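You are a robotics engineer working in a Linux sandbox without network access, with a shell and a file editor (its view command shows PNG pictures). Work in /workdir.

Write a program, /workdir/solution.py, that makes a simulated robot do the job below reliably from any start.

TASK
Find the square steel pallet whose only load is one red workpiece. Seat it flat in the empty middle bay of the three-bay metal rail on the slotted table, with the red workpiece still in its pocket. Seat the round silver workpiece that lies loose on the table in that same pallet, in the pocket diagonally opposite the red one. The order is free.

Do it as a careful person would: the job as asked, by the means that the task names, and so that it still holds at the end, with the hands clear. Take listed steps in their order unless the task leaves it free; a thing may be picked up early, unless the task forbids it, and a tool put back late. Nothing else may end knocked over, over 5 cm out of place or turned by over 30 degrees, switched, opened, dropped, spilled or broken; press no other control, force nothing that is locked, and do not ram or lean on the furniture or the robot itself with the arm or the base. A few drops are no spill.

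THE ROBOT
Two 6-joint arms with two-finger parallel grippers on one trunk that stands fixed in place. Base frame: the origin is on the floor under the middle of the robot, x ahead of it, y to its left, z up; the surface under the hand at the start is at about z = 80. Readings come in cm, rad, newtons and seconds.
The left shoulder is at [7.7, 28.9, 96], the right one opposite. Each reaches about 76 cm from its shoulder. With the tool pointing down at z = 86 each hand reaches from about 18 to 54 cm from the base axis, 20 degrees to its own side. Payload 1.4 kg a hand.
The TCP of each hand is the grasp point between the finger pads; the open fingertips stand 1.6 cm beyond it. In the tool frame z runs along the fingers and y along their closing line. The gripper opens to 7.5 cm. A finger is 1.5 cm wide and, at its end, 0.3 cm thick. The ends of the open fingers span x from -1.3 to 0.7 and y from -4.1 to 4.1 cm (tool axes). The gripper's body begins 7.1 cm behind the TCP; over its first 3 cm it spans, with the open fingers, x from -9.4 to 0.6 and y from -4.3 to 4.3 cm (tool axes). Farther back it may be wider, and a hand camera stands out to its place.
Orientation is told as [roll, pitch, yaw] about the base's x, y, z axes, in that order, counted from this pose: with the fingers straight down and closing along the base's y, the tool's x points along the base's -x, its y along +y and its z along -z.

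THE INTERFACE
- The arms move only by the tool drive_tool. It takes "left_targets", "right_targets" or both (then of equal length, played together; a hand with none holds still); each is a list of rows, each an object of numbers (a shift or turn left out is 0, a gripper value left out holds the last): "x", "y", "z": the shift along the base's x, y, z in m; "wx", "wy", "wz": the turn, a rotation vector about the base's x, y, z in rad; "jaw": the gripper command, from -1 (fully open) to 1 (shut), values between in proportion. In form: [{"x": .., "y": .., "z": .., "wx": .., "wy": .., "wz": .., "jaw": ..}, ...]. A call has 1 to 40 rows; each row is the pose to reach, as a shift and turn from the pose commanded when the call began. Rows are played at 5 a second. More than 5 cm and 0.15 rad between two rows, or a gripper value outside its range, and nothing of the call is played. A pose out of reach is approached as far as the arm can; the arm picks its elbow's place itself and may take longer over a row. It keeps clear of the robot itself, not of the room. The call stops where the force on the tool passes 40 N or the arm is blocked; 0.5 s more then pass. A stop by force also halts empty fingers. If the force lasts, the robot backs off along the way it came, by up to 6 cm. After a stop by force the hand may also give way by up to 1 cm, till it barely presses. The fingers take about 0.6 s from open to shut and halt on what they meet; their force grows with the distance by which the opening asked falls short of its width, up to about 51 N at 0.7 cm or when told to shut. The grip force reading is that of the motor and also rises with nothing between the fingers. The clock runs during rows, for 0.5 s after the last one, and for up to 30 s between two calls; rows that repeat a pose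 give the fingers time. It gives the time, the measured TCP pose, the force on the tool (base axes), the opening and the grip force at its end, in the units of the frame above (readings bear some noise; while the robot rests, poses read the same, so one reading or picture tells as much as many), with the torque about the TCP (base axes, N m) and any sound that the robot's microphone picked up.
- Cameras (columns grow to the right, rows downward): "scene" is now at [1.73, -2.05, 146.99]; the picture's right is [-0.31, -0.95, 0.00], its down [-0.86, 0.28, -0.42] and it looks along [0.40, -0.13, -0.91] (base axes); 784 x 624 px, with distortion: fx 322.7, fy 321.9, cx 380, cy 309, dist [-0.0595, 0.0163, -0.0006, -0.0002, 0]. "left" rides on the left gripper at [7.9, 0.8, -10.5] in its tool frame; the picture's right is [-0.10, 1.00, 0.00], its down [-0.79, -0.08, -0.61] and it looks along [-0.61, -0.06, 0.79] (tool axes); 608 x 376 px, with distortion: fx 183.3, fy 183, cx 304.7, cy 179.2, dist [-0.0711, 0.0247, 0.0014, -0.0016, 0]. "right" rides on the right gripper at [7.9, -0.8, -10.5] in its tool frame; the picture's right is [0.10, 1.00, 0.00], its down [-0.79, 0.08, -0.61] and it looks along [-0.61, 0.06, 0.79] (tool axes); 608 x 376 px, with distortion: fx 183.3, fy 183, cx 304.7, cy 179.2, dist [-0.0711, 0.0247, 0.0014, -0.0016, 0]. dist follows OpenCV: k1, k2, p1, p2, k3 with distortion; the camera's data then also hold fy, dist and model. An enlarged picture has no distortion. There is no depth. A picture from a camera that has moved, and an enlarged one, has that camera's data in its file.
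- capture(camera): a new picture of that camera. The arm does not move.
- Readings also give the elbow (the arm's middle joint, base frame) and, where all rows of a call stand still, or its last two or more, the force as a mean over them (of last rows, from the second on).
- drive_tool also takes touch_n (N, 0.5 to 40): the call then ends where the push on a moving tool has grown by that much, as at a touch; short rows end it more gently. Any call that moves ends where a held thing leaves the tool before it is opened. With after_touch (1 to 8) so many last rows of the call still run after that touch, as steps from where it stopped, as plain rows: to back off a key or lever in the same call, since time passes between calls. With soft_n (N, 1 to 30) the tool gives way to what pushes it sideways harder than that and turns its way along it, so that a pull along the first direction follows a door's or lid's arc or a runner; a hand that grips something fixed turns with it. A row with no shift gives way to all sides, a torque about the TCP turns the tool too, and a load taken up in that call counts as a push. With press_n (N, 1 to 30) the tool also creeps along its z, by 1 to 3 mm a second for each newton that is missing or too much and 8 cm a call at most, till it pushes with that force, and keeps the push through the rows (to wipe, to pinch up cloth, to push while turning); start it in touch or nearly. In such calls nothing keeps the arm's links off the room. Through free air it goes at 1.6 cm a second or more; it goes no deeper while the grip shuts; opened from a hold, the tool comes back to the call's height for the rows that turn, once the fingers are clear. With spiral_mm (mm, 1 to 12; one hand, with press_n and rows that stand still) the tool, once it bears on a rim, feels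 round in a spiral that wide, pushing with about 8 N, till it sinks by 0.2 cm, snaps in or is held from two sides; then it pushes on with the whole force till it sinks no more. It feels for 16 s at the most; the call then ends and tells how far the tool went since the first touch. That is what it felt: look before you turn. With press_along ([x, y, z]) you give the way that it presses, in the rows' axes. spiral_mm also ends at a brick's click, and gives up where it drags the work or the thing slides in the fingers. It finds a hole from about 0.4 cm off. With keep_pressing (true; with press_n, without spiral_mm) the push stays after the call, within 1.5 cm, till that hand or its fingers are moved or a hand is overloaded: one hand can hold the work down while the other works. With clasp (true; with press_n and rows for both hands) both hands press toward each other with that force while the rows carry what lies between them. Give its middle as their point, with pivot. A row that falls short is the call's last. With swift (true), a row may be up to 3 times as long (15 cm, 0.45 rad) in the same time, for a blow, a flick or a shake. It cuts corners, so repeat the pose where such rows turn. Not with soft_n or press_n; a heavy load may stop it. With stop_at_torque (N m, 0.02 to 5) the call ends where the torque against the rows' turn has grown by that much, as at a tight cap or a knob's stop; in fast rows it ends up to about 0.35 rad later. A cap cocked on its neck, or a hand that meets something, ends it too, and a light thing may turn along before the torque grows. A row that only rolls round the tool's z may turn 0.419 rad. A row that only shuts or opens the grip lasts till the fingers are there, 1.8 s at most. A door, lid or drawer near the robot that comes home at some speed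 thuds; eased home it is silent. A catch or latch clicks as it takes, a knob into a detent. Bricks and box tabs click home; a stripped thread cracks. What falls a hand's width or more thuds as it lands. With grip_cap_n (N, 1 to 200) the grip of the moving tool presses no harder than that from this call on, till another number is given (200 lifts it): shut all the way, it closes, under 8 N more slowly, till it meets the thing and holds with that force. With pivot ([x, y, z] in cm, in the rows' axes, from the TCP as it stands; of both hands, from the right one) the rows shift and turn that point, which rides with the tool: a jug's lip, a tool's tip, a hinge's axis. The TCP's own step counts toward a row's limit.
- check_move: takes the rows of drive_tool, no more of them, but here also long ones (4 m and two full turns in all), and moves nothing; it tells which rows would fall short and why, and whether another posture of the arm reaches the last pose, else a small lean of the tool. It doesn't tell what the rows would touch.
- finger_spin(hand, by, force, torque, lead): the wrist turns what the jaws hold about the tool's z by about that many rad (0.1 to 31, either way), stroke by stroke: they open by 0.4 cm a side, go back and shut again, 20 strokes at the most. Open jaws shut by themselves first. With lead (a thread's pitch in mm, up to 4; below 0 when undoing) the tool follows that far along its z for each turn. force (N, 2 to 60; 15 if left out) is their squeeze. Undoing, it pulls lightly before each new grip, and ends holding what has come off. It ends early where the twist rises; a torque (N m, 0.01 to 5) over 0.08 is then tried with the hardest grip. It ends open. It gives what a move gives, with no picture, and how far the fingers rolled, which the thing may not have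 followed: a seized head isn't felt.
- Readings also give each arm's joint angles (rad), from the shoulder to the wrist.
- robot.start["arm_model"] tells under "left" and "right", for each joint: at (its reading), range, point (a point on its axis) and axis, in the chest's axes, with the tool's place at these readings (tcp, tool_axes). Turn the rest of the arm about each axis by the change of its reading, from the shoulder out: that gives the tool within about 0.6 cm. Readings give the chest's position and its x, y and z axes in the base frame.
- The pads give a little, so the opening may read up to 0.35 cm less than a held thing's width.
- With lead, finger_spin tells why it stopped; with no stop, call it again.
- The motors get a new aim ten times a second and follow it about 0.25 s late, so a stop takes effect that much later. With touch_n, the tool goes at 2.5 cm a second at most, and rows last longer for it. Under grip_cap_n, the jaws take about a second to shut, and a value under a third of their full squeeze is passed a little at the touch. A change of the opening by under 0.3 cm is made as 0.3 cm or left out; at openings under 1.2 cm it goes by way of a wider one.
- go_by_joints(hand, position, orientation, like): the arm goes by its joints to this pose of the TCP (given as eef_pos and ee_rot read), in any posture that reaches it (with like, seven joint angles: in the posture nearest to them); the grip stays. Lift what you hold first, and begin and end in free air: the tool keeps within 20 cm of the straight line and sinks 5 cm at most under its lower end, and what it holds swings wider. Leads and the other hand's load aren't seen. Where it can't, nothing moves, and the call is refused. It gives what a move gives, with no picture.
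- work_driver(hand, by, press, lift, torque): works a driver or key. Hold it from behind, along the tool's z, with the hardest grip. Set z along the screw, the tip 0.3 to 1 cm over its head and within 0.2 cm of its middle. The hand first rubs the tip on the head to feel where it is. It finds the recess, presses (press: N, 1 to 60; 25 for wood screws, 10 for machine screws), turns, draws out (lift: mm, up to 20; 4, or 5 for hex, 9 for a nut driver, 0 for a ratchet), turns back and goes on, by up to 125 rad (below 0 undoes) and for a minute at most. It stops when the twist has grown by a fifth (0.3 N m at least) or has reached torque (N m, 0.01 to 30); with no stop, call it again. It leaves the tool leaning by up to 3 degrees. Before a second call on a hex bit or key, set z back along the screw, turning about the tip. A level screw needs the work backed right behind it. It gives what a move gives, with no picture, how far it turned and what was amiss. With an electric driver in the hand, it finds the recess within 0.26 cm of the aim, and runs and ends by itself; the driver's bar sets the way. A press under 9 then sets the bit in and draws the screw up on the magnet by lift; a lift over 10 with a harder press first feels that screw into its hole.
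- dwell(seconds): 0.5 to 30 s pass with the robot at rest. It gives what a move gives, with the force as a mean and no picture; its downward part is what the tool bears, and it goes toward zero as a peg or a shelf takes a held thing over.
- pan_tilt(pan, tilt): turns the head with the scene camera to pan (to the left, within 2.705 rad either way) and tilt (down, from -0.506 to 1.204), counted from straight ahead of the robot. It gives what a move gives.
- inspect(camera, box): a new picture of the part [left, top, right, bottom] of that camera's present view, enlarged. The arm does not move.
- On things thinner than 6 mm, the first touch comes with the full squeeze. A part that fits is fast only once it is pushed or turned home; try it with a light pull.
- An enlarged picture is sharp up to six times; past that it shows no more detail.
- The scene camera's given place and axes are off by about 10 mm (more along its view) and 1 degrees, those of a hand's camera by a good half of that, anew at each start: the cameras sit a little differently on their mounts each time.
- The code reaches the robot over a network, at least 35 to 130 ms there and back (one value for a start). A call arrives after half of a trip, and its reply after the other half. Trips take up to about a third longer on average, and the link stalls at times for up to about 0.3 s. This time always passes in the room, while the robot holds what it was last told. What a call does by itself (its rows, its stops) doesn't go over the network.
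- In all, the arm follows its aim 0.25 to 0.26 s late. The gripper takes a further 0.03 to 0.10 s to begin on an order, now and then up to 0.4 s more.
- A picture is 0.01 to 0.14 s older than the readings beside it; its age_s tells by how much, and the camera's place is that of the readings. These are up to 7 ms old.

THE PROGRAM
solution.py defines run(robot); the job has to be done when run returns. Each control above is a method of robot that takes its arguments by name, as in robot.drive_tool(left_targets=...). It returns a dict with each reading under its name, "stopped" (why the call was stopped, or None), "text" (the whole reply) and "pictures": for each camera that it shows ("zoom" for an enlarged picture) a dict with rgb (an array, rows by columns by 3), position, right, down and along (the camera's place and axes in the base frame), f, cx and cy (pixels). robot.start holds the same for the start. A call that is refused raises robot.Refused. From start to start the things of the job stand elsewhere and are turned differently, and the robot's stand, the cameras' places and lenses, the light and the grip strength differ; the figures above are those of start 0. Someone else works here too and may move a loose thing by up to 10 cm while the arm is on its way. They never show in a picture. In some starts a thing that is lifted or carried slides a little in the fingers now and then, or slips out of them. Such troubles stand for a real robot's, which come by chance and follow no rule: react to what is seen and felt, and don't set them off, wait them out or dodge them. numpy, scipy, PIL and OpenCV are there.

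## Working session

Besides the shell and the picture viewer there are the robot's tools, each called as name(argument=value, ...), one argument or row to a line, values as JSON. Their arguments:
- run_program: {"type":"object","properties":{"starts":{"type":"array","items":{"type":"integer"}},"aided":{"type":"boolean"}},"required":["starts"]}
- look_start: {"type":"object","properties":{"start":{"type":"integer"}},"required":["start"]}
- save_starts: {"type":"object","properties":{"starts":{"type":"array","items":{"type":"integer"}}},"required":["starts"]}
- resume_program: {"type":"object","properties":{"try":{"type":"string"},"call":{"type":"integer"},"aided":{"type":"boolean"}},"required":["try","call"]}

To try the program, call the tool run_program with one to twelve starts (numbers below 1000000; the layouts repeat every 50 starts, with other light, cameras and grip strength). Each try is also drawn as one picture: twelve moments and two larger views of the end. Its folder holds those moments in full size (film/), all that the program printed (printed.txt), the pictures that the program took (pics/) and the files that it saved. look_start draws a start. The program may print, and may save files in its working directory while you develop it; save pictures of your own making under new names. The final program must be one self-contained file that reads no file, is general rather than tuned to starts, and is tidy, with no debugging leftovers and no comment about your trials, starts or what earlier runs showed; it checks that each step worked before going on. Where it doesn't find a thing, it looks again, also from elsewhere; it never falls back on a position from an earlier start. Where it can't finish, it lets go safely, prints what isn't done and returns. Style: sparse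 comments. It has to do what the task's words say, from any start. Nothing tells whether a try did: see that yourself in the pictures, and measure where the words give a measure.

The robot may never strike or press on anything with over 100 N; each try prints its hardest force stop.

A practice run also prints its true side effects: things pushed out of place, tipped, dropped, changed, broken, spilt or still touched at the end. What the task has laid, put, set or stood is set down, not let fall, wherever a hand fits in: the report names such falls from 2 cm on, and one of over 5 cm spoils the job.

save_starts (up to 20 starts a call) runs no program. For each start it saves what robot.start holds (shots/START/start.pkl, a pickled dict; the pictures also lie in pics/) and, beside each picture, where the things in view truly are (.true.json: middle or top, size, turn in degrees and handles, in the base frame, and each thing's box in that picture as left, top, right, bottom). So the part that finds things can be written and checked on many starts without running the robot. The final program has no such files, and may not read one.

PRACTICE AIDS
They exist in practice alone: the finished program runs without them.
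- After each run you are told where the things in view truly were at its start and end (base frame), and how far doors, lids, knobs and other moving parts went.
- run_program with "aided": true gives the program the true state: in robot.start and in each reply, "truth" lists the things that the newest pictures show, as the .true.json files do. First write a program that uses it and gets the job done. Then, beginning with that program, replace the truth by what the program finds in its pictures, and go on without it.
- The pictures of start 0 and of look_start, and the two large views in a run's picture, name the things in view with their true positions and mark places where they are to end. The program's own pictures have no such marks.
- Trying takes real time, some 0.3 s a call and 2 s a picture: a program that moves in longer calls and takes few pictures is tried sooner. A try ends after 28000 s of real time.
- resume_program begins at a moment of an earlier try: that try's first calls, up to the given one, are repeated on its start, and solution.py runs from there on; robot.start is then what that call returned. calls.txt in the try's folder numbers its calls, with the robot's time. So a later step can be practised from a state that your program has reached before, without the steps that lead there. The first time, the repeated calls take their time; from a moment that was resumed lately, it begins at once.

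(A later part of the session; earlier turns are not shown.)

```bash
cd /workdir && for r in runs/019*; do echo $r; sed -n '/DROP/,$p' $r/log.txt | grep -E "DROP|scene piece 0.[4-9]|righting|grip 0|INSERT|RETRY|SHORT" | cut -c1-100; done
```

```text
runs/019_start14
DROP -20 0 4.0
RETRY forced drop
scene piece 0.58 [32.46 13.26 82.09] 90.25 True v24
plan righting left [-87.78 -20.05 49.85] [0.08 -1 0]
left grip 0 -> 3.9 52.6 at [31.99 13.43 82.56] F [-1.7, 1.8, 1.9]
SHORT 
SHORT 
scene piece 0.79 [30.66 13.96 81.28] 0.23 True v30
left grip 0 -> 3.87 52.5 at [30.08 14.27 82.82] F [0.8, -0.8, 0.9]
DROP -4.2 0.0 4.4
RETRY forced drop
scene piece 0.61 [55.58 8.87 82.6] 92.73 True v40
plan righting left [-84.91 37.24 49.85] [0.02 -1 -0.05]
RETRY the hand camera does not show the silver workpiece where it should be
RETRY the left arm stopped (stopped in row 12 (left hand): the force on the tool passed its limit at
scene piece 0.69 [40.18 17.16 82.11] 90.55 False v52
RETRY the silver workpiece is not in view
scene piece 0.57 [55.77 8.82 82.58] 95.0 True v65
plan righting left [-84.89 42.97 49.85] [0.02 -1 -0.09]
RETRY the hand camera does not show the silver workpiece where it should be
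scene piece 0.41 [50.28 11.22 82.69] 36.18 True v72
scene piece 0.4 [50.2 23.53 82.58] 38.16 True v73
scene piece 0.58 [55.75 8.81 82.59] 94.96 True v75
plan righting left [-84.9 37.24 49.85] [0.02 -1 -0.09]
RETRY the hand camera does not show the silver workpiece where it should be
scene piece 0.71 [40.2 17.16 82.06] 90.29 False v85
RETRY the silver workpiece is not in view
scene piece 0.56 [55.67 8.81 82.57] 95.22 True v98
plan righting left [-84.94 37.24 49.85] [0.02 -1 -0.09]
RETRY the hand camera does not show the silver workpiece where it should be
scene piece 0.54 [55.99 8.84 82.2] 95.18 True v108
plan righting left [-84.78 42.97 49.85] [0.02 -1 -0.09]
RETRY the hand camera does not show the silver workpiece where it should be
scene piece 0.45 [55.59 8.86 82.59] 92.76 True v116
scene piece 0.56 [50.7 8.76 82.59] 92.76 True v117
plan righting left [-87.16 14.32 49.85] [0.02 -1 -0.05]
RETRY the hand camera does not show the silver workpiece where it should be
scene piece 0.69 [40.19 17.16 82.11] 90.5 False v129
RETRY the silver workpiece is not in view
scene piece 0.58 [55.76 8.81 82.6] 95.03 True v141
plan righting left [-84.9 42.97 49.85] [0.02 -1 -0.09]
RETRY the hand camera does not show the silver workpiece where it should be
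scene piece 0.67 [40.17 17.14 82.17] 90.46 False v152
scene piece 0.42 [51.19 38.49 82.09] 88.78 True v156
plan righting left [-56.72 -2.86 49.85] [0.59 -0.81 0.02]
RETRY the hand camera does not show the silver workpiece where it should be
scene piece 0.69 [40.2 17.16 82.05] 90.26 False v166
RETRY the silver workpiece is not in view
scene piece 0.7 [40.16 17.14 82.13] 90.38 False v181
RETRY the silver workpiece is not in view
scene piece 0.46 [55.5 8.87 82.7] 92.75 True v192
scene piece 0.55 [50.7 8.76 82.59] 92.73 True v193
plan righting left [-87.16 14.32 49.85] [0.02 -1 -0.05]
RETRY the hand camera does not show the silver workpiece where it should be
scene piece 0.43 [54.61 8.87 82.53] 93.16 True v200
scene piece 0.56 [50.7 8.76 82.59] 92.69 True v202
plan righting left [-87.16 14.32 49.85] [0.03 -1 -0.05]
RETRY the hand camera does not show the silver workpiece where it should be
scene piece 0.71 [40.18 17.16 82.1] 90.55 True v214
plan righting left [12.68 -14.32 49.85] [0.98 0.2 -0.01]
SHORT 
left grip 0 -> 3.89 53.7 at [40.54 17.12 82.92] F [2.4, -1.2, -0.8]
SHORT 
SHORT 
SHORT 
SHORT 
runs/019_start15
DROP -20 0 4.0
RETRY forced drop
scene piece 0.4 [48.93 14.82 82.66] 55.35 False v20
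scene piece 0.64 [34.19 13.46 82.14] 90.25 True v24
plan righting left [-80.2 -20.05 49.85] [0.12 -0.99 0]
left grip 0 -> 3.91 55.6 at [33.67 13.46 82.17] F [0.2, 0.2, 0.4]
SHORT 
SHORT 
scene piece 0.79 [31.77 14.38 81.27] 0.19 True v30
left grip 0 -> 3.88 55.7 at [31.26 14.65 82.81] F [-1.6, -0.9, 1.6]
RETRY the left arm stopped (stopped in row 10 (left hand): the held thing left the tool; the command
scene piece 0.76 [43.47 14.46 81.27] 0.15 True v36
left grip 0 -> 3.88 56.0 at [42.91 14.77 82.64] F [-0.7, -0.9, 0.4]
DROP -4.2 0.0 4.4
RETRY forced drop
scene piece 0.4 [48.93 14.82 82.66] 55.36 False v48
scene piece 0.53 [54.21 8.85 82.54] 95.98 True v49
plan righting left [-91.22 25.78 49.85] [0.01 -0.99 -0.1]
RETRY the hand camera does not show the silver workpiece where it should be
scene piece 0.58 [38.63 15.92 82.2] 89.85 True v61
plan righting left [-94.08 48.7 -22.92] [0.2 0.98 0]
left grip 0 -> 3.88 56.2 at [38.31 16.81 82.38] F [-0.4, 0.8, 1.1]
scene piece 0.76 [31.42 14.26 81.28] 0.23 True v67
left grip 0 -> 3.88 55.7 at [31.03 14.6 82.61] F [0.7, -1.3, 2.0]
RETRY the left arm stopped (stopped in row 1 (left hand): the held thing left the tool; the commande
scene piece 0.77 [31.43 14.18 81.28] 0.21 True v73
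left grip 0 -> 3.88 55.3 at [30.85 14.23 82.76] F [1.1, 0.7, 1.7]
RETRY the left arm stopped (stopped in row 7 (left hand): the held thing left the tool; the commande
scene piece 0.74 [38.8 15.05 81.29] 0.16 True v79
left grip 0 -> 3.88 55.4 at [38.3 15.21 82.64] F [-1.2, 1.5, 2.1]
DROP -3.6 -3.0 4.4
RETRY forced drop
scene piece 0.68 [41.72 13.99 81.28] 0.13 True v85
RETRY the silver workpiece lies the other way up
scene piece 0.72 [41.74 13.98 81.25] 179.85 True v88
plan righting left [10.01 48.7 -22.92] [0 -0.01 -1]
left grip 0 -> 3.88 56.2 at [41.12 13.83 82.61] F [-2.0, 0.1, 1.9]
RETRY the left arm stopped (stopped in row 3 (left hand): the held thing left the tool; the commande
scene piece 0.69 [41.5 14 81.27] 0.14 True v94
RETRY the silver workpiece lies the other way up
scene piece 0.74 [41.51 13.99 81.27] 179.79 True v97
plan righting left [4.13 48.7 -22.92] [0 -0.01 -1]
left grip 0 -> 3.88 56.0 at [40.89 13.94 82.49] F [1.2, -1.7, 2.5]
RETRY the left arm stopped (stopped in row 6 (left hand): the held thing left the tool; the commande
scene piece 0.64 [39.29 13.93 81.29] 0.13 True v103
RETRY the silver workpiece lies the other way up
scene piece 0.71 [39.33 13.94 81.22] 179.91 True v106
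plan righting left [-25.97 -14.32 49.85] [0 0 -1]
RETRY the hand camera does not show the silver workpiece where it should be
scene piece 0.65 [39.29 13.93 81.29] 0.14 True v111
RETRY the silver workpiece lies the other way up
scene piece 0.71 [39.34 13.95 81.2] 179.96 True v114
plan righting left [-25.92 -14.32 49.85] [0 0 -1]
RETRY the hand camera does not show the silver workpiece where it should be
scene piece 0.64 [39.29 13.93 81.29] 0.12 True v119
RETRY the silver workpiece lies the other way up
scene piece 0.68 [39.38 13.97 81.13] 179.88 True v122
plan righting left [-25.84 -14.32 49.85] [0 0 -1]
RETRY the hand camera does not show the silver workpiece where it should be
scene piece 0.64 [39.29 13.93 81.29] 0.12 True v127
RETRY the silver workpiece lies the other way up
```

```bash
cd /workdir/dev; ls; wc -l p_*.py; cat build.py; cat p_geom.py p_debug.py p_model.py
```

```text
base.py
build.py
dbg.py
ed.py
kin.py
lg.sh
mont.py
p_arm.py
p_debug.py
p_find.py
p_geom.py
p_job.py
p_job_v1.py
p_model.py
p_shot.py
rect.py
sheet.py
sum.py
t1.py
t10.py
t11.py
t2.py
t3.py
t4.py
t5.py
t6.py
t7.py
t8.py
t9.py
x1.py
x2.py
x3.py
x4.py
  200 p_arm.py
   18 p_debug.py
   98 p_find.py
   65 p_geom.py
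  479 p_job.py
  438 p_job_v1.py
  179 p_model.py
  139 p_shot.py
 1616 total
import sys,re
final='final' in sys.argv
job=[a for a in sys.argv[1:] if a.endswith('.py')] or ['p_job.py']
parts=['p_geom.py']+([] if final else ['p_debug.py'])+['p_model.py','p_shot.py','p_find.py','p_arm.py']+job
s='\n\n\n'.join(open('/workdir/dev/'+p).read().strip('\n') for p in parts)+'\n'
if final: s=''.join(l for l in s.splitlines(True) if not l.rstrip().endswith('#D'))
compile(s,'solution.py','exec')
open('/workdir/solution.py','w').write(s); print(len(s.splitlines()),'lines')
import contextlib
import itertools

import cv2
import numpy as np
from scipy.spatial import ConvexHull
from scipy.spatial.transform import Rotation

TABLE = 80.0
UP = np.array([0.0, 0.0, 1.0])
RNG = np.random.default_rng(0)


# ---------------------------------------------------------------- poses (cm, rad)

def turn(w):
    return Rotation.from_rotvec(w).as_matrix()


def turn_of(R):
    return Rotation.from_matrix(R).as_rotvec()


def pose(p=(0, 0, 0), R=None):
    X = np.eye(4)
    X[:3, 3] = p
    if R is not None:
        X[:3, :3] = R
    return X


def level(p, yaw=0.0):
    return pose(p, turn(UP * yaw))


def inv(X):
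    return pose(-X[:3, :3].T @ X[:3, 3], X[:3, :3].T)


def put(X, P):
    return np.asarray(P, float) @ X[:3, :3].T + X[:3, 3]


def nudge(X, d):
    """X shifted by d[:3] and turned about its own origin by d[3:]."""
    return pose(X[:3, 3] + d[:3], turn(d[3:]) @ X[:3, :3])


def gap(A, B):
    """The nudge that takes B to A."""
    return np.r_[A[:3, 3] - B[:3, 3], turn_of(A[:3, :3] @ B[:3, :3].T)]


def yaw_of(X):
    return np.arctan2(X[1, 0], X[0, 0])


def lean_of(X):
    return np.arccos(np.clip(X[2, 2], -1, 1))


def norm(v):
    return float(np.linalg.norm(v))


import pickle, time
np.set_printoptions(precision=2, suppress=True, linewidth=250)
_N = [0]
def log(*a):
    with open('log.txt', 'a') as f:
        print(*[round(float(x), 2) if isinstance(x, (float, np.floating)) else '[' + ' '.join('%g' % (round(v, 2) + 0) for v in x.ravel()) + ']' if isinstance(x, np.ndarray) else x for x in a], file=f)
def deg(g): return np.r_[g[:3], np.degrees(g[3:])]
def dump(tag, shot, *items):
    _N[0] += 1
    k = 1.5
    im = cv2.resize(shot.rgb[:, :, ::-1], None, fx=k, fy=k, interpolation=cv2.INTER_CUBIC)
    for (model, X, hid), col in zip(items, [(0, 255, 0), (255, 128, 0), (255, 0, 255), (0, 255, 255)]):
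        E = shot.seen(model, X, hid)
        for u in shot.project(put(X, E[:, :3])):
            cv2.circle(im, tuple(int(round(((a + .5) * k - .5) * 16)) for a in u), 12, col, -1, cv2.LINE_AA, 4)
    cv2.imwrite(f'v{_N[0]:02d}_{tag}.jpg', im)
    pickle.dump(dict(pic=dict(rgb=cv2.imencode('.png', shot.rgb)[1], f=shot.f, cx=shot.centre[0], cy=shot.centre[1]), cam=shot.cam, fingers=getattr(shot, 'fingers', None), X=[i[1] for i in items]), open(f'v{_N[0]:02d}_{tag}.pkl', 'wb'))
    return 'v%d' % _N[0]
# ---------------------------------------------------------------- edge models
# A model maps the eye's place, in the thing's frame, to rows of [point, step along the edge].

PITCH, POCKET_R, PLATE_Z, POCKET_Z = 2.7, 2.12, 1.35, 0.3
PIECE_R, PIECE_H, CHAMFER = 2.0, 2.5, 0.11
BAY, RAIL_END, WALL_IN, WALL_OUT, WALL_Z, TAB_Z, FLOOR_Z, DIVIDER_Z = 12.4, 18.58, 5.6, 5.75, 2.0, 2.7, 0.3, 0.85
POCKETS = PITCH * np.array([[1, 1], [-1, 1], [-1, -1], [1, -1]])  # the first holds the red workpiece
SEATS = np.c_[POCKETS, [POCKET_Z] * 4]
STEP = 0.25


def line(*corners, step=STEP):
    rows = []
    for a, b in zip(np.array(corners[:-1], float), np.array(corners[1:], float)):
        n = max(1, round(norm(b - a) / step))
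        rows.append(np.c_[a + np.outer((np.arange(n) + 0.5) / n, b - a), np.tile((b - a) / n, (n, 1))])
    return np.vstack(rows)


def arc(centre, r, start=0.0, span=2 * np.pi, axes=(0, 1)):
    n = max(8, round(r * span / STEP))
    a = start + (np.arange(n) + 0.5) * span / n
    rows = np.tile(np.r_[centre, 0.0, 0.0, 0.0], (n, 1))
    i, j = axes
    rows[:, i] += r * np.cos(a)
    rows[:, j] += r * np.sin(a)
    rows[:, 3 + i], rows[:, 3 + j] = -r * span / n * np.sin(a), r * span / n * np.cos(a)
    return rows


def facing(E, eye, side=1):
    """The part of a level, anticlockwise outline whose outer (1) or inner (-1) wall faces the eye."""
    d = eye - E[:, :3]
    return E[side * (d[:, 0] * E[:, 4] - d[:, 1] * E[:, 3]) > 0]


def at_height(P, eye, z):
    """Where the sight lines from P to the eye pass the height z."""
    rise = np.maximum(eye[2] - P[:, 2], 1e-3)
    return P[:, :2] + (eye[:2] - P[:, :2]) * np.clip((z - P[:, 2]) / rise, 0, 1)[:, None]


PIECE_FOOT, PIECE_TOP = (arc([0, 0, z], PIECE_R - CHAMFER) for z in (0, PIECE_H))
PIECE_GROOVE = arc([0, 0, 1.8], PIECE_R)
PIECE_RINGS = np.vstack([PIECE_GROOVE] + [arc([0, 0, z], PIECE_R) for z in (CHAMFER, PIECE_H - CHAMFER)])
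MIDDLE = UP * PIECE_H / 2
OVERTURNED = pose(UP * PIECE_H, np.diag([1.0, -1.0, -1.0]))


def piece_edges(eye):
    rows = [facing(PIECE_RINGS, eye)]
    if not 0 < eye[2] < PIECE_H:
        rows.append(PIECE_TOP if eye[2] > 0 else PIECE_FOOT)
    for side in (-1, 1):
        a = np.arctan2(eye[1], eye[0]) + side * np.arccos(PIECE_R / max(norm(eye[:2]), PIECE_R))
        c = PIECE_R * np.array([np.cos(a), np.sin(a)])
        rows.append(line([*c, CHAMFER], [*c, PIECE_H - CHAMFER]))
    return np.vstack(rows)


def piece_hides(P, eye):
    a = at_height(P, eye, -0.05)
    d = at_height(P, eye, PIECE_H) - a
    t = np.clip(-(a * d).sum(1) / ((d * d).sum(1) + 1e-9), 0, 1)
    return (np.linalg.norm(a + t[:, None] * d, axis=1) < PIECE_R + 0.2) & (P[:, 2] < PIECE_H)


def red_hides(P, eye):
    return piece_hides(P[:, :3] - SEATS[0], eye - SEATS[0])


def rounded_square(z, half=5.23, r=2.35):
    c = half - r
    side = np.vstack([line([half, -c, z], [half, c, z]), arc([c, c, z], r, 0, np.pi / 2)])
    return np.vstack([(side.reshape(-1, 3) @ turn(UP * k * np.pi / 2).T).reshape(-1, 6) for k in range(4)])


PLATE_RIMS = np.vstack([rounded_square(PLATE_Z), arc([0, 0, PLATE_Z], 0.73)]
                       + [arc([*c, PLATE_Z], POCKET_R) for c in POCKETS[1:]]
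                       + [arc([*c, PLATE_Z], 0.22) for c in 4.5 * np.array([[1, 0], [0, 1], [-1, 0], [0, -1]])])
PLATE_SIDES = np.vstack([rounded_square(PLATE_Z - 0.2), rounded_square(0.2, 5.0, 2.1)])
POCKET_SIDES = np.vstack([arc([*c, PLATE_Z - 0.2], POCKET_R) for c in POCKETS[1:]])
POCKET_HOLES = [arc([*c, 0.22], 1.05) for c in POCKETS]


def pocket_hole(k, eye):
    E = POCKET_HOLES[k]
    return E[np.linalg.norm(at_height(E, eye, PLATE_Z) - POCKETS[k], axis=1) < POCKET_R - 0.1]


def plate_edges(eye):
    E = np.vstack([PLATE_RIMS, facing(PLATE_SIDES, eye), facing(POCKET_SIDES, eye, -1)]
                  + [pocket_hole(k, eye) for k in (1, 2, 3)])
    return E[~red_hides(E, eye)]


def pallet_edges(eye):
    red = piece_edges(eye - SEATS[0]) + np.r_[SEATS[0], 0, 0, 0]
    return np.vstack([plate_edges(eye), red[red[:, 2] > PLATE_Z + 0.1]])


def pallet_hides(P, eye):
    hidden = red_hides(P, eye)
    for z in (0.1, PLATE_Z):
        hidden |= (P[:, 2] < z) & (np.abs(at_height(P, eye, z)).max(1) < 5.3)
    return hidden


WALL_Y = np.r_[-RAIL_END, np.add.outer([-BAY, 0, BAY], [-1.97, -1.4, 1.4, 1.97]).ravel(), RAIL_END]
WALL_TOP = np.r_[WALL_Z, [WALL_Z, TAB_Z, TAB_Z, WALL_Z] * 3, WALL_Z]


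def wall(x):
    return line(*np.c_[np.full(len(WALL_Y), x), WALL_Y, WALL_TOP])


def wall_face(x, foot):
    holes = [arc([x, y, 1.15], 0.5, axes=(1, 2)) for y in np.add.outer([-BAY, 0, BAY], [-4.3, -2.1, 2.1, 4.3]).ravel()]
    return np.vstack(holes + [line([x, y, foot], [x, y, WALL_Z]) for y in (-RAIL_END, RAIL_END)])


RAIL_TOPS = np.vstack([wall(x) for x in (-WALL_OUT, -WALL_IN, WALL_IN, WALL_OUT)]
                      + [line([-WALL_IN, y, DIVIDER_Z], [WALL_IN, y, DIVIDER_Z]) for y in (-6.6, -5.83, 5.83, 6.6)]
                      + [line([-WALL_IN, y, FLOOR_Z], [WALL_IN, y, FLOOR_Z]) for y in (-RAIL_END, RAIL_END)]
                      + [line([x, s * 3.1, FLOOR_Z], [x, s * 5.6, FLOOR_Z]) for x in (-0.28, 0.28) for s in (-1, 1)])
RAIL_SIDES = {s: np.vstack([wall_face(s * WALL_OUT, 0), line([s * WALL_OUT, -RAIL_END, 0], [s * WALL_OUT, RAIL_END, 0])])
              for s in (-1, 1)}
RAIL_INSIDES = {s: wall_face(s * WALL_IN, FLOOR_Z) for s in (-1, 1)}


def rail_hides(P, eye):
    hidden = np.zeros(len(P), bool)
    for s in (-1, 1):
        with np.errstate(divide='ignore', invalid='ignore'):
            t = (s * WALL_OUT - P[:, 0]) / (eye[0] - P[:, 0])
            y, z = (P[:, 1:3] + (eye[1:] - P[:, 1:3]) * t[:, None]).T
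        hidden |= (s * P[:, 0] < WALL_IN - 0.01) & (t > 0) & (t < 1) & (z < np.interp(y, WALL_Y, WALL_TOP + 0.15, -9, -9))
    return hidden


def rail_edges(eye):
    E = np.vstack([RAIL_TOPS] + [RAIL_SIDES[s] if s * eye[0] > WALL_IN else RAIL_INSIDES[s] for s in (-1, 1)])
    return E[~rail_hides(E, eye)]


def finger_edges(width):
    rows = []
    for s in (-1, 1):
        y = s * width / 2
        rows += [line([0.55, y, 1.6], [-0.5, y, 1.6], step=0.08), line([-0.68, y, 1.5], [-2.38, y, -0.6], step=0.08),
                 line([0.5, y + s * 0.34, 1.4], [0.5, y + s * 0.74, -0.8], step=0.08),
                 line([0.7, y + s * 0.05, 1.37], [0.7, y + s * 0.27, 1.37], step=0.04)]
    return lambda eye: np.vstack(rows)


def finger_hides(width, side):
    corners = [[x, side * (width / 2 + y), z] for z, back, thick in ((1.75, -0.7, 0.45), (-1.2, -3.1, 1.0), (-6.8, -7.6, 2.7))
               for x in (0.85, back) for y in (-0.12, thick)]
    planes = ConvexHull(corners).equations.T

    def hides(P, eye):
        a, b = P @ planes[:3] + planes[3], eye @ planes[:3] + planes[3]
        t = a / (a - b + 1e-12)
        return np.where(a > b, t, 0).max(1) < np.where(a > b, 1, t).min(1)
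    return hides


def joined(*parts):
    """One model of several (edges, hides, pose) parts that may hide each other."""
    def model(eye):
        rows = []
        for k, (edges, _, X) in enumerate(parts):
            E = edges(put(inv(X), eye))
            E = np.c_[put(X, E[:, :3]), E[:, 3:] @ X[:3, :3].T]
            for _, hides, Y in parts[:k] + parts[k + 1:]:
                E = E[~hides(put(inv(Y), E[:, :3]), put(inv(Y), eye))]
            rows.append(E)
        return np.vstack(rows)
    return model
```

```bash
cd /workdir/dev; cat p_shot.py p_find.py p_arm.py
```

```text
# ---------------------------------------------------------------- pictures

def camera_of(picture):
    return pose(picture['position'], turn(turn_of(np.c_[picture['right'], picture['down'], picture['along']])))


class Shot:
    """An undistorted picture, and the fitting of edge models to it."""
    BINS = 12

    def __init__(self, picture, cam=None):
        self.rgb, self.cam = picture['rgb'], cam
        self.cam = camera_of(picture) if cam is None else cam  #D
        self.f, self.centre = picture['f'], np.array([picture['cx'], picture['cy']])
        self.size = np.array(self.rgb.shape[1::-1])
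        self.hiders = []
        tone = 60 * np.log(cv2.GaussianBlur(self.rgb.astype(np.float32), (0, 0), 0.9) + 40)
        gx, gy = (cv2.Sobel(tone, cv2.CV_32F, *d) / 8 for d in ((1, 0), (0, 1)))
        self.tensor = np.dstack([(gx * gx).mean(2), (gx * gy).mean(2), (gy * gy).mean(2)])
        self.grain = max(0.8, 2.5 * np.sqrt(np.percentile(self.tensor[..., 0] + self.tensor[..., 2], 35)))
        self._distances = None

    def project(self, P):
        C = put(inv(self.cam), P)
        return self.centre + self.f * C[..., :2] / np.maximum(C[..., 2:], 0.1)

    def on_plane(self, uv, z):
        ray = self.cam[:3, :3] @ np.r_[(np.asarray(uv) - self.centre) / self.f, 1]
        return self.cam[:3, 3] + ray * (z - self.cam[2, 3]) / min(ray[2], -1e-3)

    def colour(self, P):
        """The median colour at these points."""
        uv = np.clip(np.rint(self.project(P)), 0, self.size - 1).astype(int)
        return np.median(self.rgb[uv[:, 1], uv[:, 0]], axis=0)

    def seen(self, model, X, hiders=()):
        """The model's edges that the picture can show, in the model's frame."""
        eye = self.cam[:3, 3]
        E = model(put(inv(X), eye))
        P = put(X, E[:, :3])
        uv = self.project(P)
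        keep = (uv > 3).all(1) & (uv < self.size - 4).all(1) & ((P - eye) @ self.cam[:3, 2] > 2)
        for hides, H in [*hiders, *self.hiders]:
            keep &= ~hides(put(inv(H), P), put(inv(H), eye))
        return E[keep]

    def distances(self):
        """For each edge direction, every pixel's distance from the nearest such edge."""
        if self._distances is None:
            a, b, c = np.moveaxis(self.tensor, 2, 0)
            angle, size = 0.5 * np.arctan2(2 * b, a - c), np.sqrt(a + c) * 40 / self.grain
            dx, dy = ((size * f(angle)).clip(-3e4, 3e4).astype(np.int16) for f in (np.cos, np.sin))
            edge = cv2.Canny(dx, dy, 40, 70, L2gradient=True) > 0
            maps = []
            for k in range(self.BINS):
                off = np.abs((angle - k * np.pi / self.BINS + np.pi / 2) % np.pi - np.pi / 2)
                maps.append(cv2.distanceTransform((~(edge & (off < 0.24))).astype(np.uint8), cv2.DIST_L2, 3))
            self._distances = np.minimum(np.array(maps), 200)
        return self._distances

    def match(self, E, poses, slack):
        """For each pose, the share of the edges E that lie within about slack pixels of a like edge."""
        D, scores = self.distances(), []
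        for k in range(0, len(poses), 2000):
            X = (inv(self.cam) @ poses[k:k + 2000]).astype(np.float32)
            C = X[:, :3, :3] @ E[:, :3].T.astype(np.float32) + X[:, :3, 3:]
            T = X[:, :3, :3] @ E[:, 3:].T.astype(np.float32)
            z = np.maximum(C[:, 2], 0.1)
            x, y = C[:, 0] / z, C[:, 1] / z
            normal = np.arctan2(T[:, 1] - y * T[:, 2], T[:, 0] - x * T[:, 2]) + np.pi / 2
            u, v = (np.rint(c + self.f * w).astype(int) for c, w in zip(self.centre, (x, y)))
            inside = (u >= 0) & (u < self.size[0]) & (v >= 0) & (v < self.size[1])
            d = D[np.rint(normal * self.BINS / np.pi).astype(int) % self.BINS, v * inside, u * inside]
            scores.append((inside / (1 + (d / slack) ** 2)).mean(1))
        return np.concatenate(scores)

    def probe(self, E, X, width):
        """Looks across each edge. Gives offset, weight and hit, and how a nudge of X moves the edge."""
        P = put(X, E[:, :3])
        uv = self.project(P)
        along = self.project(P + 0.01 * E[:, 3:] @ X[:3, :3].T) - uv
        length = np.linalg.norm(along, axis=1) + 1e-12
        n = np.c_[-along[:, 1], along[:, 0]] / length[:, None]
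        t = np.arange(-np.ceil(2.5 * width + 1), np.ceil(2.5 * width + 1) + 1)
        grid = (uv[:, None] + t[:, None] * n[:, None]).astype(np.float32)
        a, b, c = np.moveaxis(cv2.remap(self.tensor, grid[..., 0], grid[..., 1], cv2.INTER_LINEAR), 2, 0)
        across = np.maximum(a * n[:, :1] ** 2 + 2 * b * n[:, :1] * n[:, 1:] + c * n[:, 1:] ** 2, 0)
        size = np.sqrt(across)
        lo, mid, hi = size[:, :-2], size[:, 1:-1], size[:, 2:]
        peak = (mid > lo) & (mid >= hi)
        offset = t[1:-1] + np.where(peak, 0.5 * (hi - lo) / np.maximum(2 * mid - lo - hi, 1e-6), 0)
        clear = (across / (across + self.grain ** 2) * (across / (a + c + 0.1)) ** 5)[:, 1:-1]
        w = peak * clear * np.exp(-0.5 * (offset / width) ** 2)
        total, weight = w.sum(1), np.minimum(1.5, 100 * length / 3)
        C = put(inv(self.cam), P)
        push = (self.f / C[:, 2:] * np.c_[n, -(n * C[:, :2]).sum(1) / C[:, 2]]) @ self.cam[:3, :3].T
        return ((w * offset).sum(1) / (total + 1e-9), weight * total / (total + 0.3),
                (weight * w.max(1)).sum() / weight.sum(), np.c_[push, np.cross(P - X[:3, 3], push)])

    def refine(self, model, X, prior, spread, hiders=(), widths=(4, 3, 2, 2, 1.5, 1.5, 1, 1, 1, 1, 1, 1)):
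        """The nearby pose that fits best, and the share of its edges that are found."""
        hit = 0.0
        for width in widths:
            E = self.seen(model, X, hiders)
            if len(E) < 20:
                return X, 0.0
            offset, w, hit, J = self.probe(E, X, width)
            w = w / (2 * width ** 2)
            X = nudge(X, 1.3 * np.linalg.solve(J.T @ (J * w[:, None]) + np.diag(spread ** -2.0),
                                               J.T @ (w * offset) + gap(prior, X) / spread ** 2))
        return X, hit

    def fit(self, model, prior, spread, hiders=(), tries=1500):
        """Searches round the prior pose, then refines the best finds."""
        spread = np.asarray(spread, float)
        E = self.seen(model, prior, hiders)
        if len(E) < 20:
            return prior, 0.0
        E = E[np.linspace(0, len(E) - 1, 160).astype(int)]
        poses = scatter(prior[None], spread, tries)
        scale = self.f / norm(prior[:3, 3] - self.cam[:3, 3])
        stages = ((0.5, 150, 0.4), (0.3, 50, 0.25), (0.18, 20, 0.12), (0.1, 6, 0))
        for slack, keep, shrink in stages if len(poses) > 5000 else ((0.2, 20, 0.2), (0.1, 4, 0)):
            best = poses[np.argsort(-self.match(E, poses, max(1.5, slack * scale)))[:keep]]
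            poses = scatter(best, np.minimum(spread, [1, 1, 1, 0.07, 0.07, 0.07]) * shrink, 60)
        fits = [self.refine(model, X, prior, spread, hiders) for X in [*best, prior]]
        return max(fits, key=lambda r: r[1] - 0.015 * norm(gap(r[0], prior) / spread))


def scatter(poses, spread, count):
    """Each pose, followed by random nudges of it."""
    d = RNG.normal(size=(len(poses), count, 6)) * spread
    d[:, 0] = 0
    d, X = d.reshape(-1, 6), np.repeat(poses, count, 0)
    X[:, :3, :3] = turn(d[:, 3:]) @ X[:, :3, :3]
    X[:, :3, 3] += d[:, :3]
    return X


# ---------------------------------------------------------------- finding things

def is_red(rgb):
    r, g, b = np.moveaxis(np.asarray(rgb, float), -1, 0)
    return (r > 60) & (r > 1.55 * g) & (r > 1.5 * b) & (g - b < 0.3 * (r - b))


def peaks(scores, places, apart, count):
    """Indices of the best scores whose places lie apart."""
    scores, found = scores.astype(float), []
    while len(found) < count and scores.max() > -np.inf:
        found.append(int(scores.argmax()))
        scores[np.linalg.norm(places - places[found[-1]], axis=1) < apart] = -np.inf
    return found


def rail_in(shot, centre):
    """The rail, sought along the table's slots within 25 cm of this place."""
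    a, b = np.meshgrid(*[np.arange(-25, 25, 0.2)] * 2, indexing='ij')
    P = np.dstack([centre[0] + a, centre[1] + b, TABLE + 0 * a])
    uv = shot.project(P).astype(np.float32)
    top = cv2.remap(cv2.blur(shot.rgb.astype(np.float32).mean(2), (3, 3)), uv[..., 0], uv[..., 1], cv2.INTER_LINEAR)
    slope = cv2.Scharr(top, -1, 0, 1) + 1j * cv2.Scharr(top, -1, 1, 0)
    doubled = slope ** 2 / (np.abs(slope) + 1e-6)
    rough = np.angle(doubled.sum())
    yaw = np.angle(doubled[np.cos(np.angle(doubled) - rough) > 0.95].sum()) / 2
    guesses = np.repeat(level(centre, yaw)[None], a[::2, ::2].size, 0)
    guesses[:, :3, 3] = P[::2, ::2].reshape(-1, 3)
    E = shot.seen(rail_edges, level(centre, yaw))
    E = E[np.abs(E[:, 4]) < 0.2][::2]
    if len(E) < 20:
        return guesses[0], 0.0
    scores = shot.match(E, guesses, 0.3 * shot.f / norm(centre - shot.cam[:3, 3]))
    fits = [shot.fit(rail_edges, guesses[k], [0.5, 0.5, 0.6, 0.015, 0.015, 0.02], tries=6000)
            for k in peaks(scores, guesses[:, :2, 3], 2.0, 4)]
    return max(fits, key=lambda r: r[1])


def red_spots(shot):
    """Places of red patches that are about as large as a workpiece."""
    mask = cv2.morphologyEx(is_red(cv2.blur(shot.rgb, (3, 3))).astype(np.uint8), cv2.MORPH_OPEN, np.ones((5, 5)))
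    _, _, stats, centres = cv2.connectedComponentsWithStats(mask)
    spots = []
    for area, uv in zip(stats[1:, 4], centres[1:]):
        P = shot.on_plane(uv, TABLE + 2.4)
        if 4 < area * (norm(P - shot.cam[:3, 3]) / shot.f) ** 2 < 32:
            spots.append(P)
    return spots


def pallet_at(shot, red, hiders):
    """The pallet, in any turn, round a red workpiece at this place."""
    starts = [level(red - turn(UP * a) @ [PITCH, PITCH, 2.1], a) for a in np.radians(np.arange(0, 360, 3))]
    E = PLATE_RIMS[::2]
    poses = scatter(np.array(starts), np.array([0.35, 0.35, 0.2, 0.02, 0.02, 0.02]), 100)
    scores = shot.match(E, poses, 0.2 * shot.f / norm(red - shot.cam[:3, 3]))
    fits = [shot.fit(pallet_edges, poses[k], [0.3, 0.3, 0.3, 0.05, 0.05, 0.04], hiders)
            for k in peaks(scores, poses[:, :2, 3], 1.0, 3)]
    return max(fits, key=lambda r: r[1])


def pocket_is_empty(shot, pallet, k):
    E = shot.seen(lambda eye: pocket_hole(k, eye), pallet)
    return len(E) > 5 and shot.probe(E, pallet, 2)[2] > 0.3


def leanings(angles, count, span=2 * np.pi):
    """Turns that lean an upright thing by these angles, each in so many directions."""
    return [angle * np.array([np.cos(a), np.sin(a), 0]) for angle in angles for a in np.arange(count) * span / count]


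def piece_guesses(shot, middles, turns, count):
    """The best poses for a workpiece in one of these turns, within 2 cm of one of these places."""
    offsets = np.stack(np.meshgrid(*[np.arange(-2, 2, 0.25)] * 2), -1).reshape(-1, 2)
    scores, poses = [], []
    for middle, w in itertools.product(middles, turns):
        X = pose(middle, turn(w)) @ pose(-MIDDLE)
        E = shot.seen(piece_edges, X)
        if len(E) > 60:
            poses.append(np.repeat(X[None], len(offsets), 0))
            poses[-1][:, :2, 3] += offsets
            scores.append(shot.match(E[::2], poses[-1], 0.15 * shot.f / norm(middle - shot.cam[:3, 3])))
    if not poses:
        return []
    poses = np.vstack(poses)
    return [poses[k] for k in peaks(np.concatenate(scores), poses[:, :2] @ np.r_[MIDDLE, 1], 1.5, count)]


def looks_silver(shot, X):
    nearer = np.sign(put(inv(X), shot.cam[:3, 3])[2] - MIDDLE[2])
    tone = shot.colour(put(X, arc(MIDDLE + UP * nearer, 1.1)[:, :3]))
    return tone.min() > 45 and tone.min() > 0.42 * tone.max() and not is_red(tone)


def groove_hit(shot, X, hiders):
    """How plainly the groove near the workpiece's top shows where this pose has it."""
    E = shot.seen(lambda eye: facing(PIECE_GROOVE, eye), X, hiders)
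    return shot.probe(E, X, 1.5)[2] if len(E) > 5 else 0.0

# ---------------------------------------------------------------- cameras and arms

DOWN = np.diag([-1.0, 1.0, -1.0])
CORNER = np.array([0.7, 0.0, 1.6])  # lowest edge of the leaning fingers, tool frame
OPEN = 7.5
PLAY = np.array([0.004, 0.0125, 0.005, 0.003, 0.004, 0.004])  # half the slack that friction leaves in each joint
GIVE = np.array([0, 1.05, 0.85, 4.2, 4.2, 4.2]) * 1e-4  # each joint's give, rad per N cm


class Retry(Exception):
    """A step did not work: the hands are to back off and the scene is to be looked at anew."""


def aim(point, heading, tilt):
    """The tool pose that has the fingers' lowest edge at this point."""
    R = turn(UP * heading) @ turn([0, -tilt, 0]) @ DOWN
    return pose(point - R @ CORNER, R)


def ahead(H):
    """The level direction in which the fingers lean."""
    d = np.cross(H[:3, 1], UP)
    return d / norm(d)


def heading_of(H):
    return np.arctan2(*ahead(H)[1::-1])


def raised(H, height, back=0.0):
    return nudge(H, np.r_[UP * height - ahead(H) * back, 0, 0, 0])


def between(A, B, step, angle):
    d = gap(B, A)
    n = max(1, int(np.ceil(max(norm(d[:3]) / step, norm(d[3:]) / angle))))
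    return [nudge(A, d * k / n) for k in range(1, n + 1)]


def enlarged(robot, name, lens, cam, point, half):
    """A picture of 2 * half pixels' width round this point."""
    size = np.array(lens['rgb'].shape[1::-1])
    half = half * size / size[0]
    C = put(inv(cam), point)
    uv = np.clip([lens['cx'], lens['cy']] + lens['f'] * C[:2] / max(C[2], 1), half, size - half)
    return Shot(robot.inspect(camera=name, box=[int(v) for v in (*(uv - half), *(uv + half))])['pictures']['zoom'], cam)


class Chain:
    """The kinematics of one arm."""

    def __init__(self, start, name):
        model, chest = start['arm_model'][name], pose(start['chest position'], np.transpose(start['chest axes']))
        self.used = [k for k, axis in enumerate(model['axis']) if norm(axis) > 0.5]
        self.home, self.range = np.array(model['at'])[self.used], np.array(model['range'])[self.used]
        self.points = put(chest, model['point'])[self.used]
        self.axes = np.array([chest[:3, :3] @ a / norm(a) for a in np.array(model['axis'])[self.used]])
        self.tool = pose(put(chest, model['tcp']), turn(turn_of(chest[:3, :3] @ np.transpose(model['tool_axes']))))

    def forward(self, q):
        """The tool's pose and its Jacobian."""
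        X, points, axes = np.eye(4), [], []
        for p, a, Q in zip(self.points, self.axes, turn(self.axes * (q - self.home)[:, None])):
            points.append(put(X, p))
            axes.append(X[:3, :3] @ a)
            X = X @ pose(p - Q @ p, Q)
        X = X @ self.tool
        return X, np.c_[np.cross(axes, X[:3, 3] - points), axes].T

    def inverse(self, X, q):
        """The joint angles for this pose, and whether they reach it."""
        weight = np.array([1, 1, 1, 20, 20, 20])
        for _ in range(40):
            H, J = self.forward(q)
            e, J = gap(X, H) * weight, J * weight[:, None]
            if norm(e) < 0.01:
                return q, True
            d = np.linalg.solve(J.T @ J + np.eye(6), J.T @ e)
            q = np.clip(q + d * min(1, 0.4 / np.abs(d).max()), *self.range.T)
        return q, False


class Arm:
    """Moves the true hand, which lies off its readings by a bend of the wrist and a shift."""

    def __init__(self, robot, name):
        self.robot, self.name = robot, name
        self.chain, self.lens = Chain(robot.start, name), robot.start['pictures'][name]
        self.bend, self.shift, self.sag, self.side = np.zeros(6), np.zeros(3), np.zeros(6), np.zeros(6)
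        self.located, self.shut, self.load, self.rest = False, False, 0.0, None
        self.read(robot.start)
        self.command = self.chain.forward(self.q)[0]
        self.mount = inv(self.command) @ camera_of(self.lens)

    def read(self, reply):
        self.q = np.array(reply[self.name + '_joint angles'])[self.chain.used]
        self.width = reply[self.name + '_gripper_width']
        self.reply = reply  #D

    @property
    def hand(self):
        return pose(self.shift) @ self.chain.forward(self.q + self.bend)[0]

    def bearing(self, X):
        """The heading from the shoulder toward this pose."""
        x, y = X[:2, 3] - self.chain.points[0, :2]
        return np.clip(np.arctan2(y, x), -0.8, 0.8)

    def joints_for(self, H, q):
        q, reached = self.chain.inverse(pose(-self.shift) @ H, q + self.bend)
        return q - self.bend, reached

    def reaches(self, poses, elbow=0.6):
        q = self.chain.home
        for H in poses:
            q, reached = self.joints_for(H, q)
            if not reached or q[2] < elbow or (np.abs(q[:, None] - self.chain.range).min() < 0.1):
                return False
        return True

    def seen_at(self, H):
        """Takes the hand to be at this pose."""
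        for _ in range(3):
            X, J = self.chain.forward(self.q + self.bend)
            self.bend[3:] += np.linalg.lstsq(J[3:, 3:], gap(H, X)[3:], rcond=0.05)[0]
        self.shift = H[:3, 3] - self.chain.forward(self.q + self.bend)[0][:3, 3]

    def calibrate(self):
        """Finds the camera's place on the hand from the sight of the fingers."""
        shot = enlarged(self.robot, self.name, self.lens, self.mount, [0, 0, 0.8], 90)
        X, hit = shot.fit(finger_edges(self.width), np.eye(4), [0.5, 0.4, 0.5, 0.008, 0.008, 0.008], tries=6000)
        log(self.name, 'fingers', hit, deg(gap(X, np.eye(4))))  #D
        if hit > 0.5:
            self.mount = inv(X) @ self.mount
        return hit > 0.5

    def look(self, point, half=160):
        shot = enlarged(self.robot, self.name, self.lens, self.hand @ self.mount, point, half)
        shot.hiders = [(finger_hides(self.width, side), self.hand) for side in (-1, 1)]
        shot.fingers = (self.width, self.hand)  #D
        return shot

    def lead(self, q, side):
        """The pose to command so that friction and weight leave the joints at q."""
        lift = self.load * GIVE * self.chain.forward(q)[1][2]
        return self.chain.forward(q + self.sag + lift + PLAY * side)[0]

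    def drive(self, commands, width=None, **options):
        """Plays these command poses. False where one of them was out of reach."""
        poses = []
        for X in commands:
            poses += between(poses[-1] if poses else self.command, X, 4.5, 0.14)
        for k in range(0, len(poses), 40):
            steps = [gap(X, self.command) / [100, 100, 100, 1, 1, 1] for X in poses[k:k + 40]]
            rows = [dict(zip(('x', 'y', 'z', 'wx', 'wy', 'wz'), d.tolist())) for d in steps]
            if width is not None:
                rows[0]['jaw'], self.shut = 1 - 2 * width / OPEN, width == 0
            reply = self.robot.drive_tool(**{self.name + '_targets': rows}, **options)
            self.read(reply)
            self.command = poses[k + len(rows) - 1]
            if reply['stopped']:
                log('STOP', reply['time_s'], reply['stopped'], '|', reply['text'][:200].split('time_s')[0], self.hand[:3, 3])  #D
                self.command = self.chain.forward(self.q)[0]
                raise Retry(f'the {self.name} arm stopped ({reply["stopped"]})')
            if 'out of reach' in reply['text']:
                log('SHORT', reply['text'][:300].split('time_s')[0])  #D
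                self.command = self.lead(self.q, self.side)
                return False
        return True

    def move(self, *path, step=2.5, width=None, free=True):
        """Goes along straight lines, leading each joint by its friction. In free air it learns the joints' sag."""
        commands, H, q, side = [], self.hand, self.q, self.side
        for goal in path:
            for H in between(H, goal, step, 0.04 * step):
                after = self.joints_for(H, q)[0]
                q, side = after, np.where(np.abs(after - q) > 0.0015, np.sign(after - q), side)
                commands.append(self.lead(q, side))
        self.side = side
        reached = self.drive(commands + commands[-1:], width)
        log(self.name[0], self.reply['time_s'], 'to', H[:3, 3].round(1), 'err', deg(gap(self.hand, H)), 'sag', (100 * self.sag[1:4]).round(1), 'q3', self.q[2], 'Fz', self.reply[self.name + '_wrist_force'][2], 'w', self.width)  #D
        if free and reached:
            d = gap(H, self.hand)
            if norm(d[:3]) > 1.8 or norm(d[3:]) > 0.08:
                raise Retry(f'something holds the {self.name} hand up')
            self.sag += 0.3 * np.clip(q - self.q, -0.04, 0.04)

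    def settle(self, H, within=0.25, tries=3, step=1.5):
        """Corrects the pose until it is near enough."""
        for _ in range(tries):
            d = gap(H, self.hand)
            if norm(d[:3]) < within and norm(d[3:]) < 0.1 * within:
                return True
            self.move(H, step=step)
        return norm(gap(H, self.hand)[:3]) < within

    def grip(self, width):
        self.drive([self.command] * 2, width)
        log(self.name, 'grip', width, '->', self.width, self.reply[self.name + '_gripper_force'], 'at', self.hand[:3, 3], 'F', self.reply[self.name + '_wrist_force'])  #D
```

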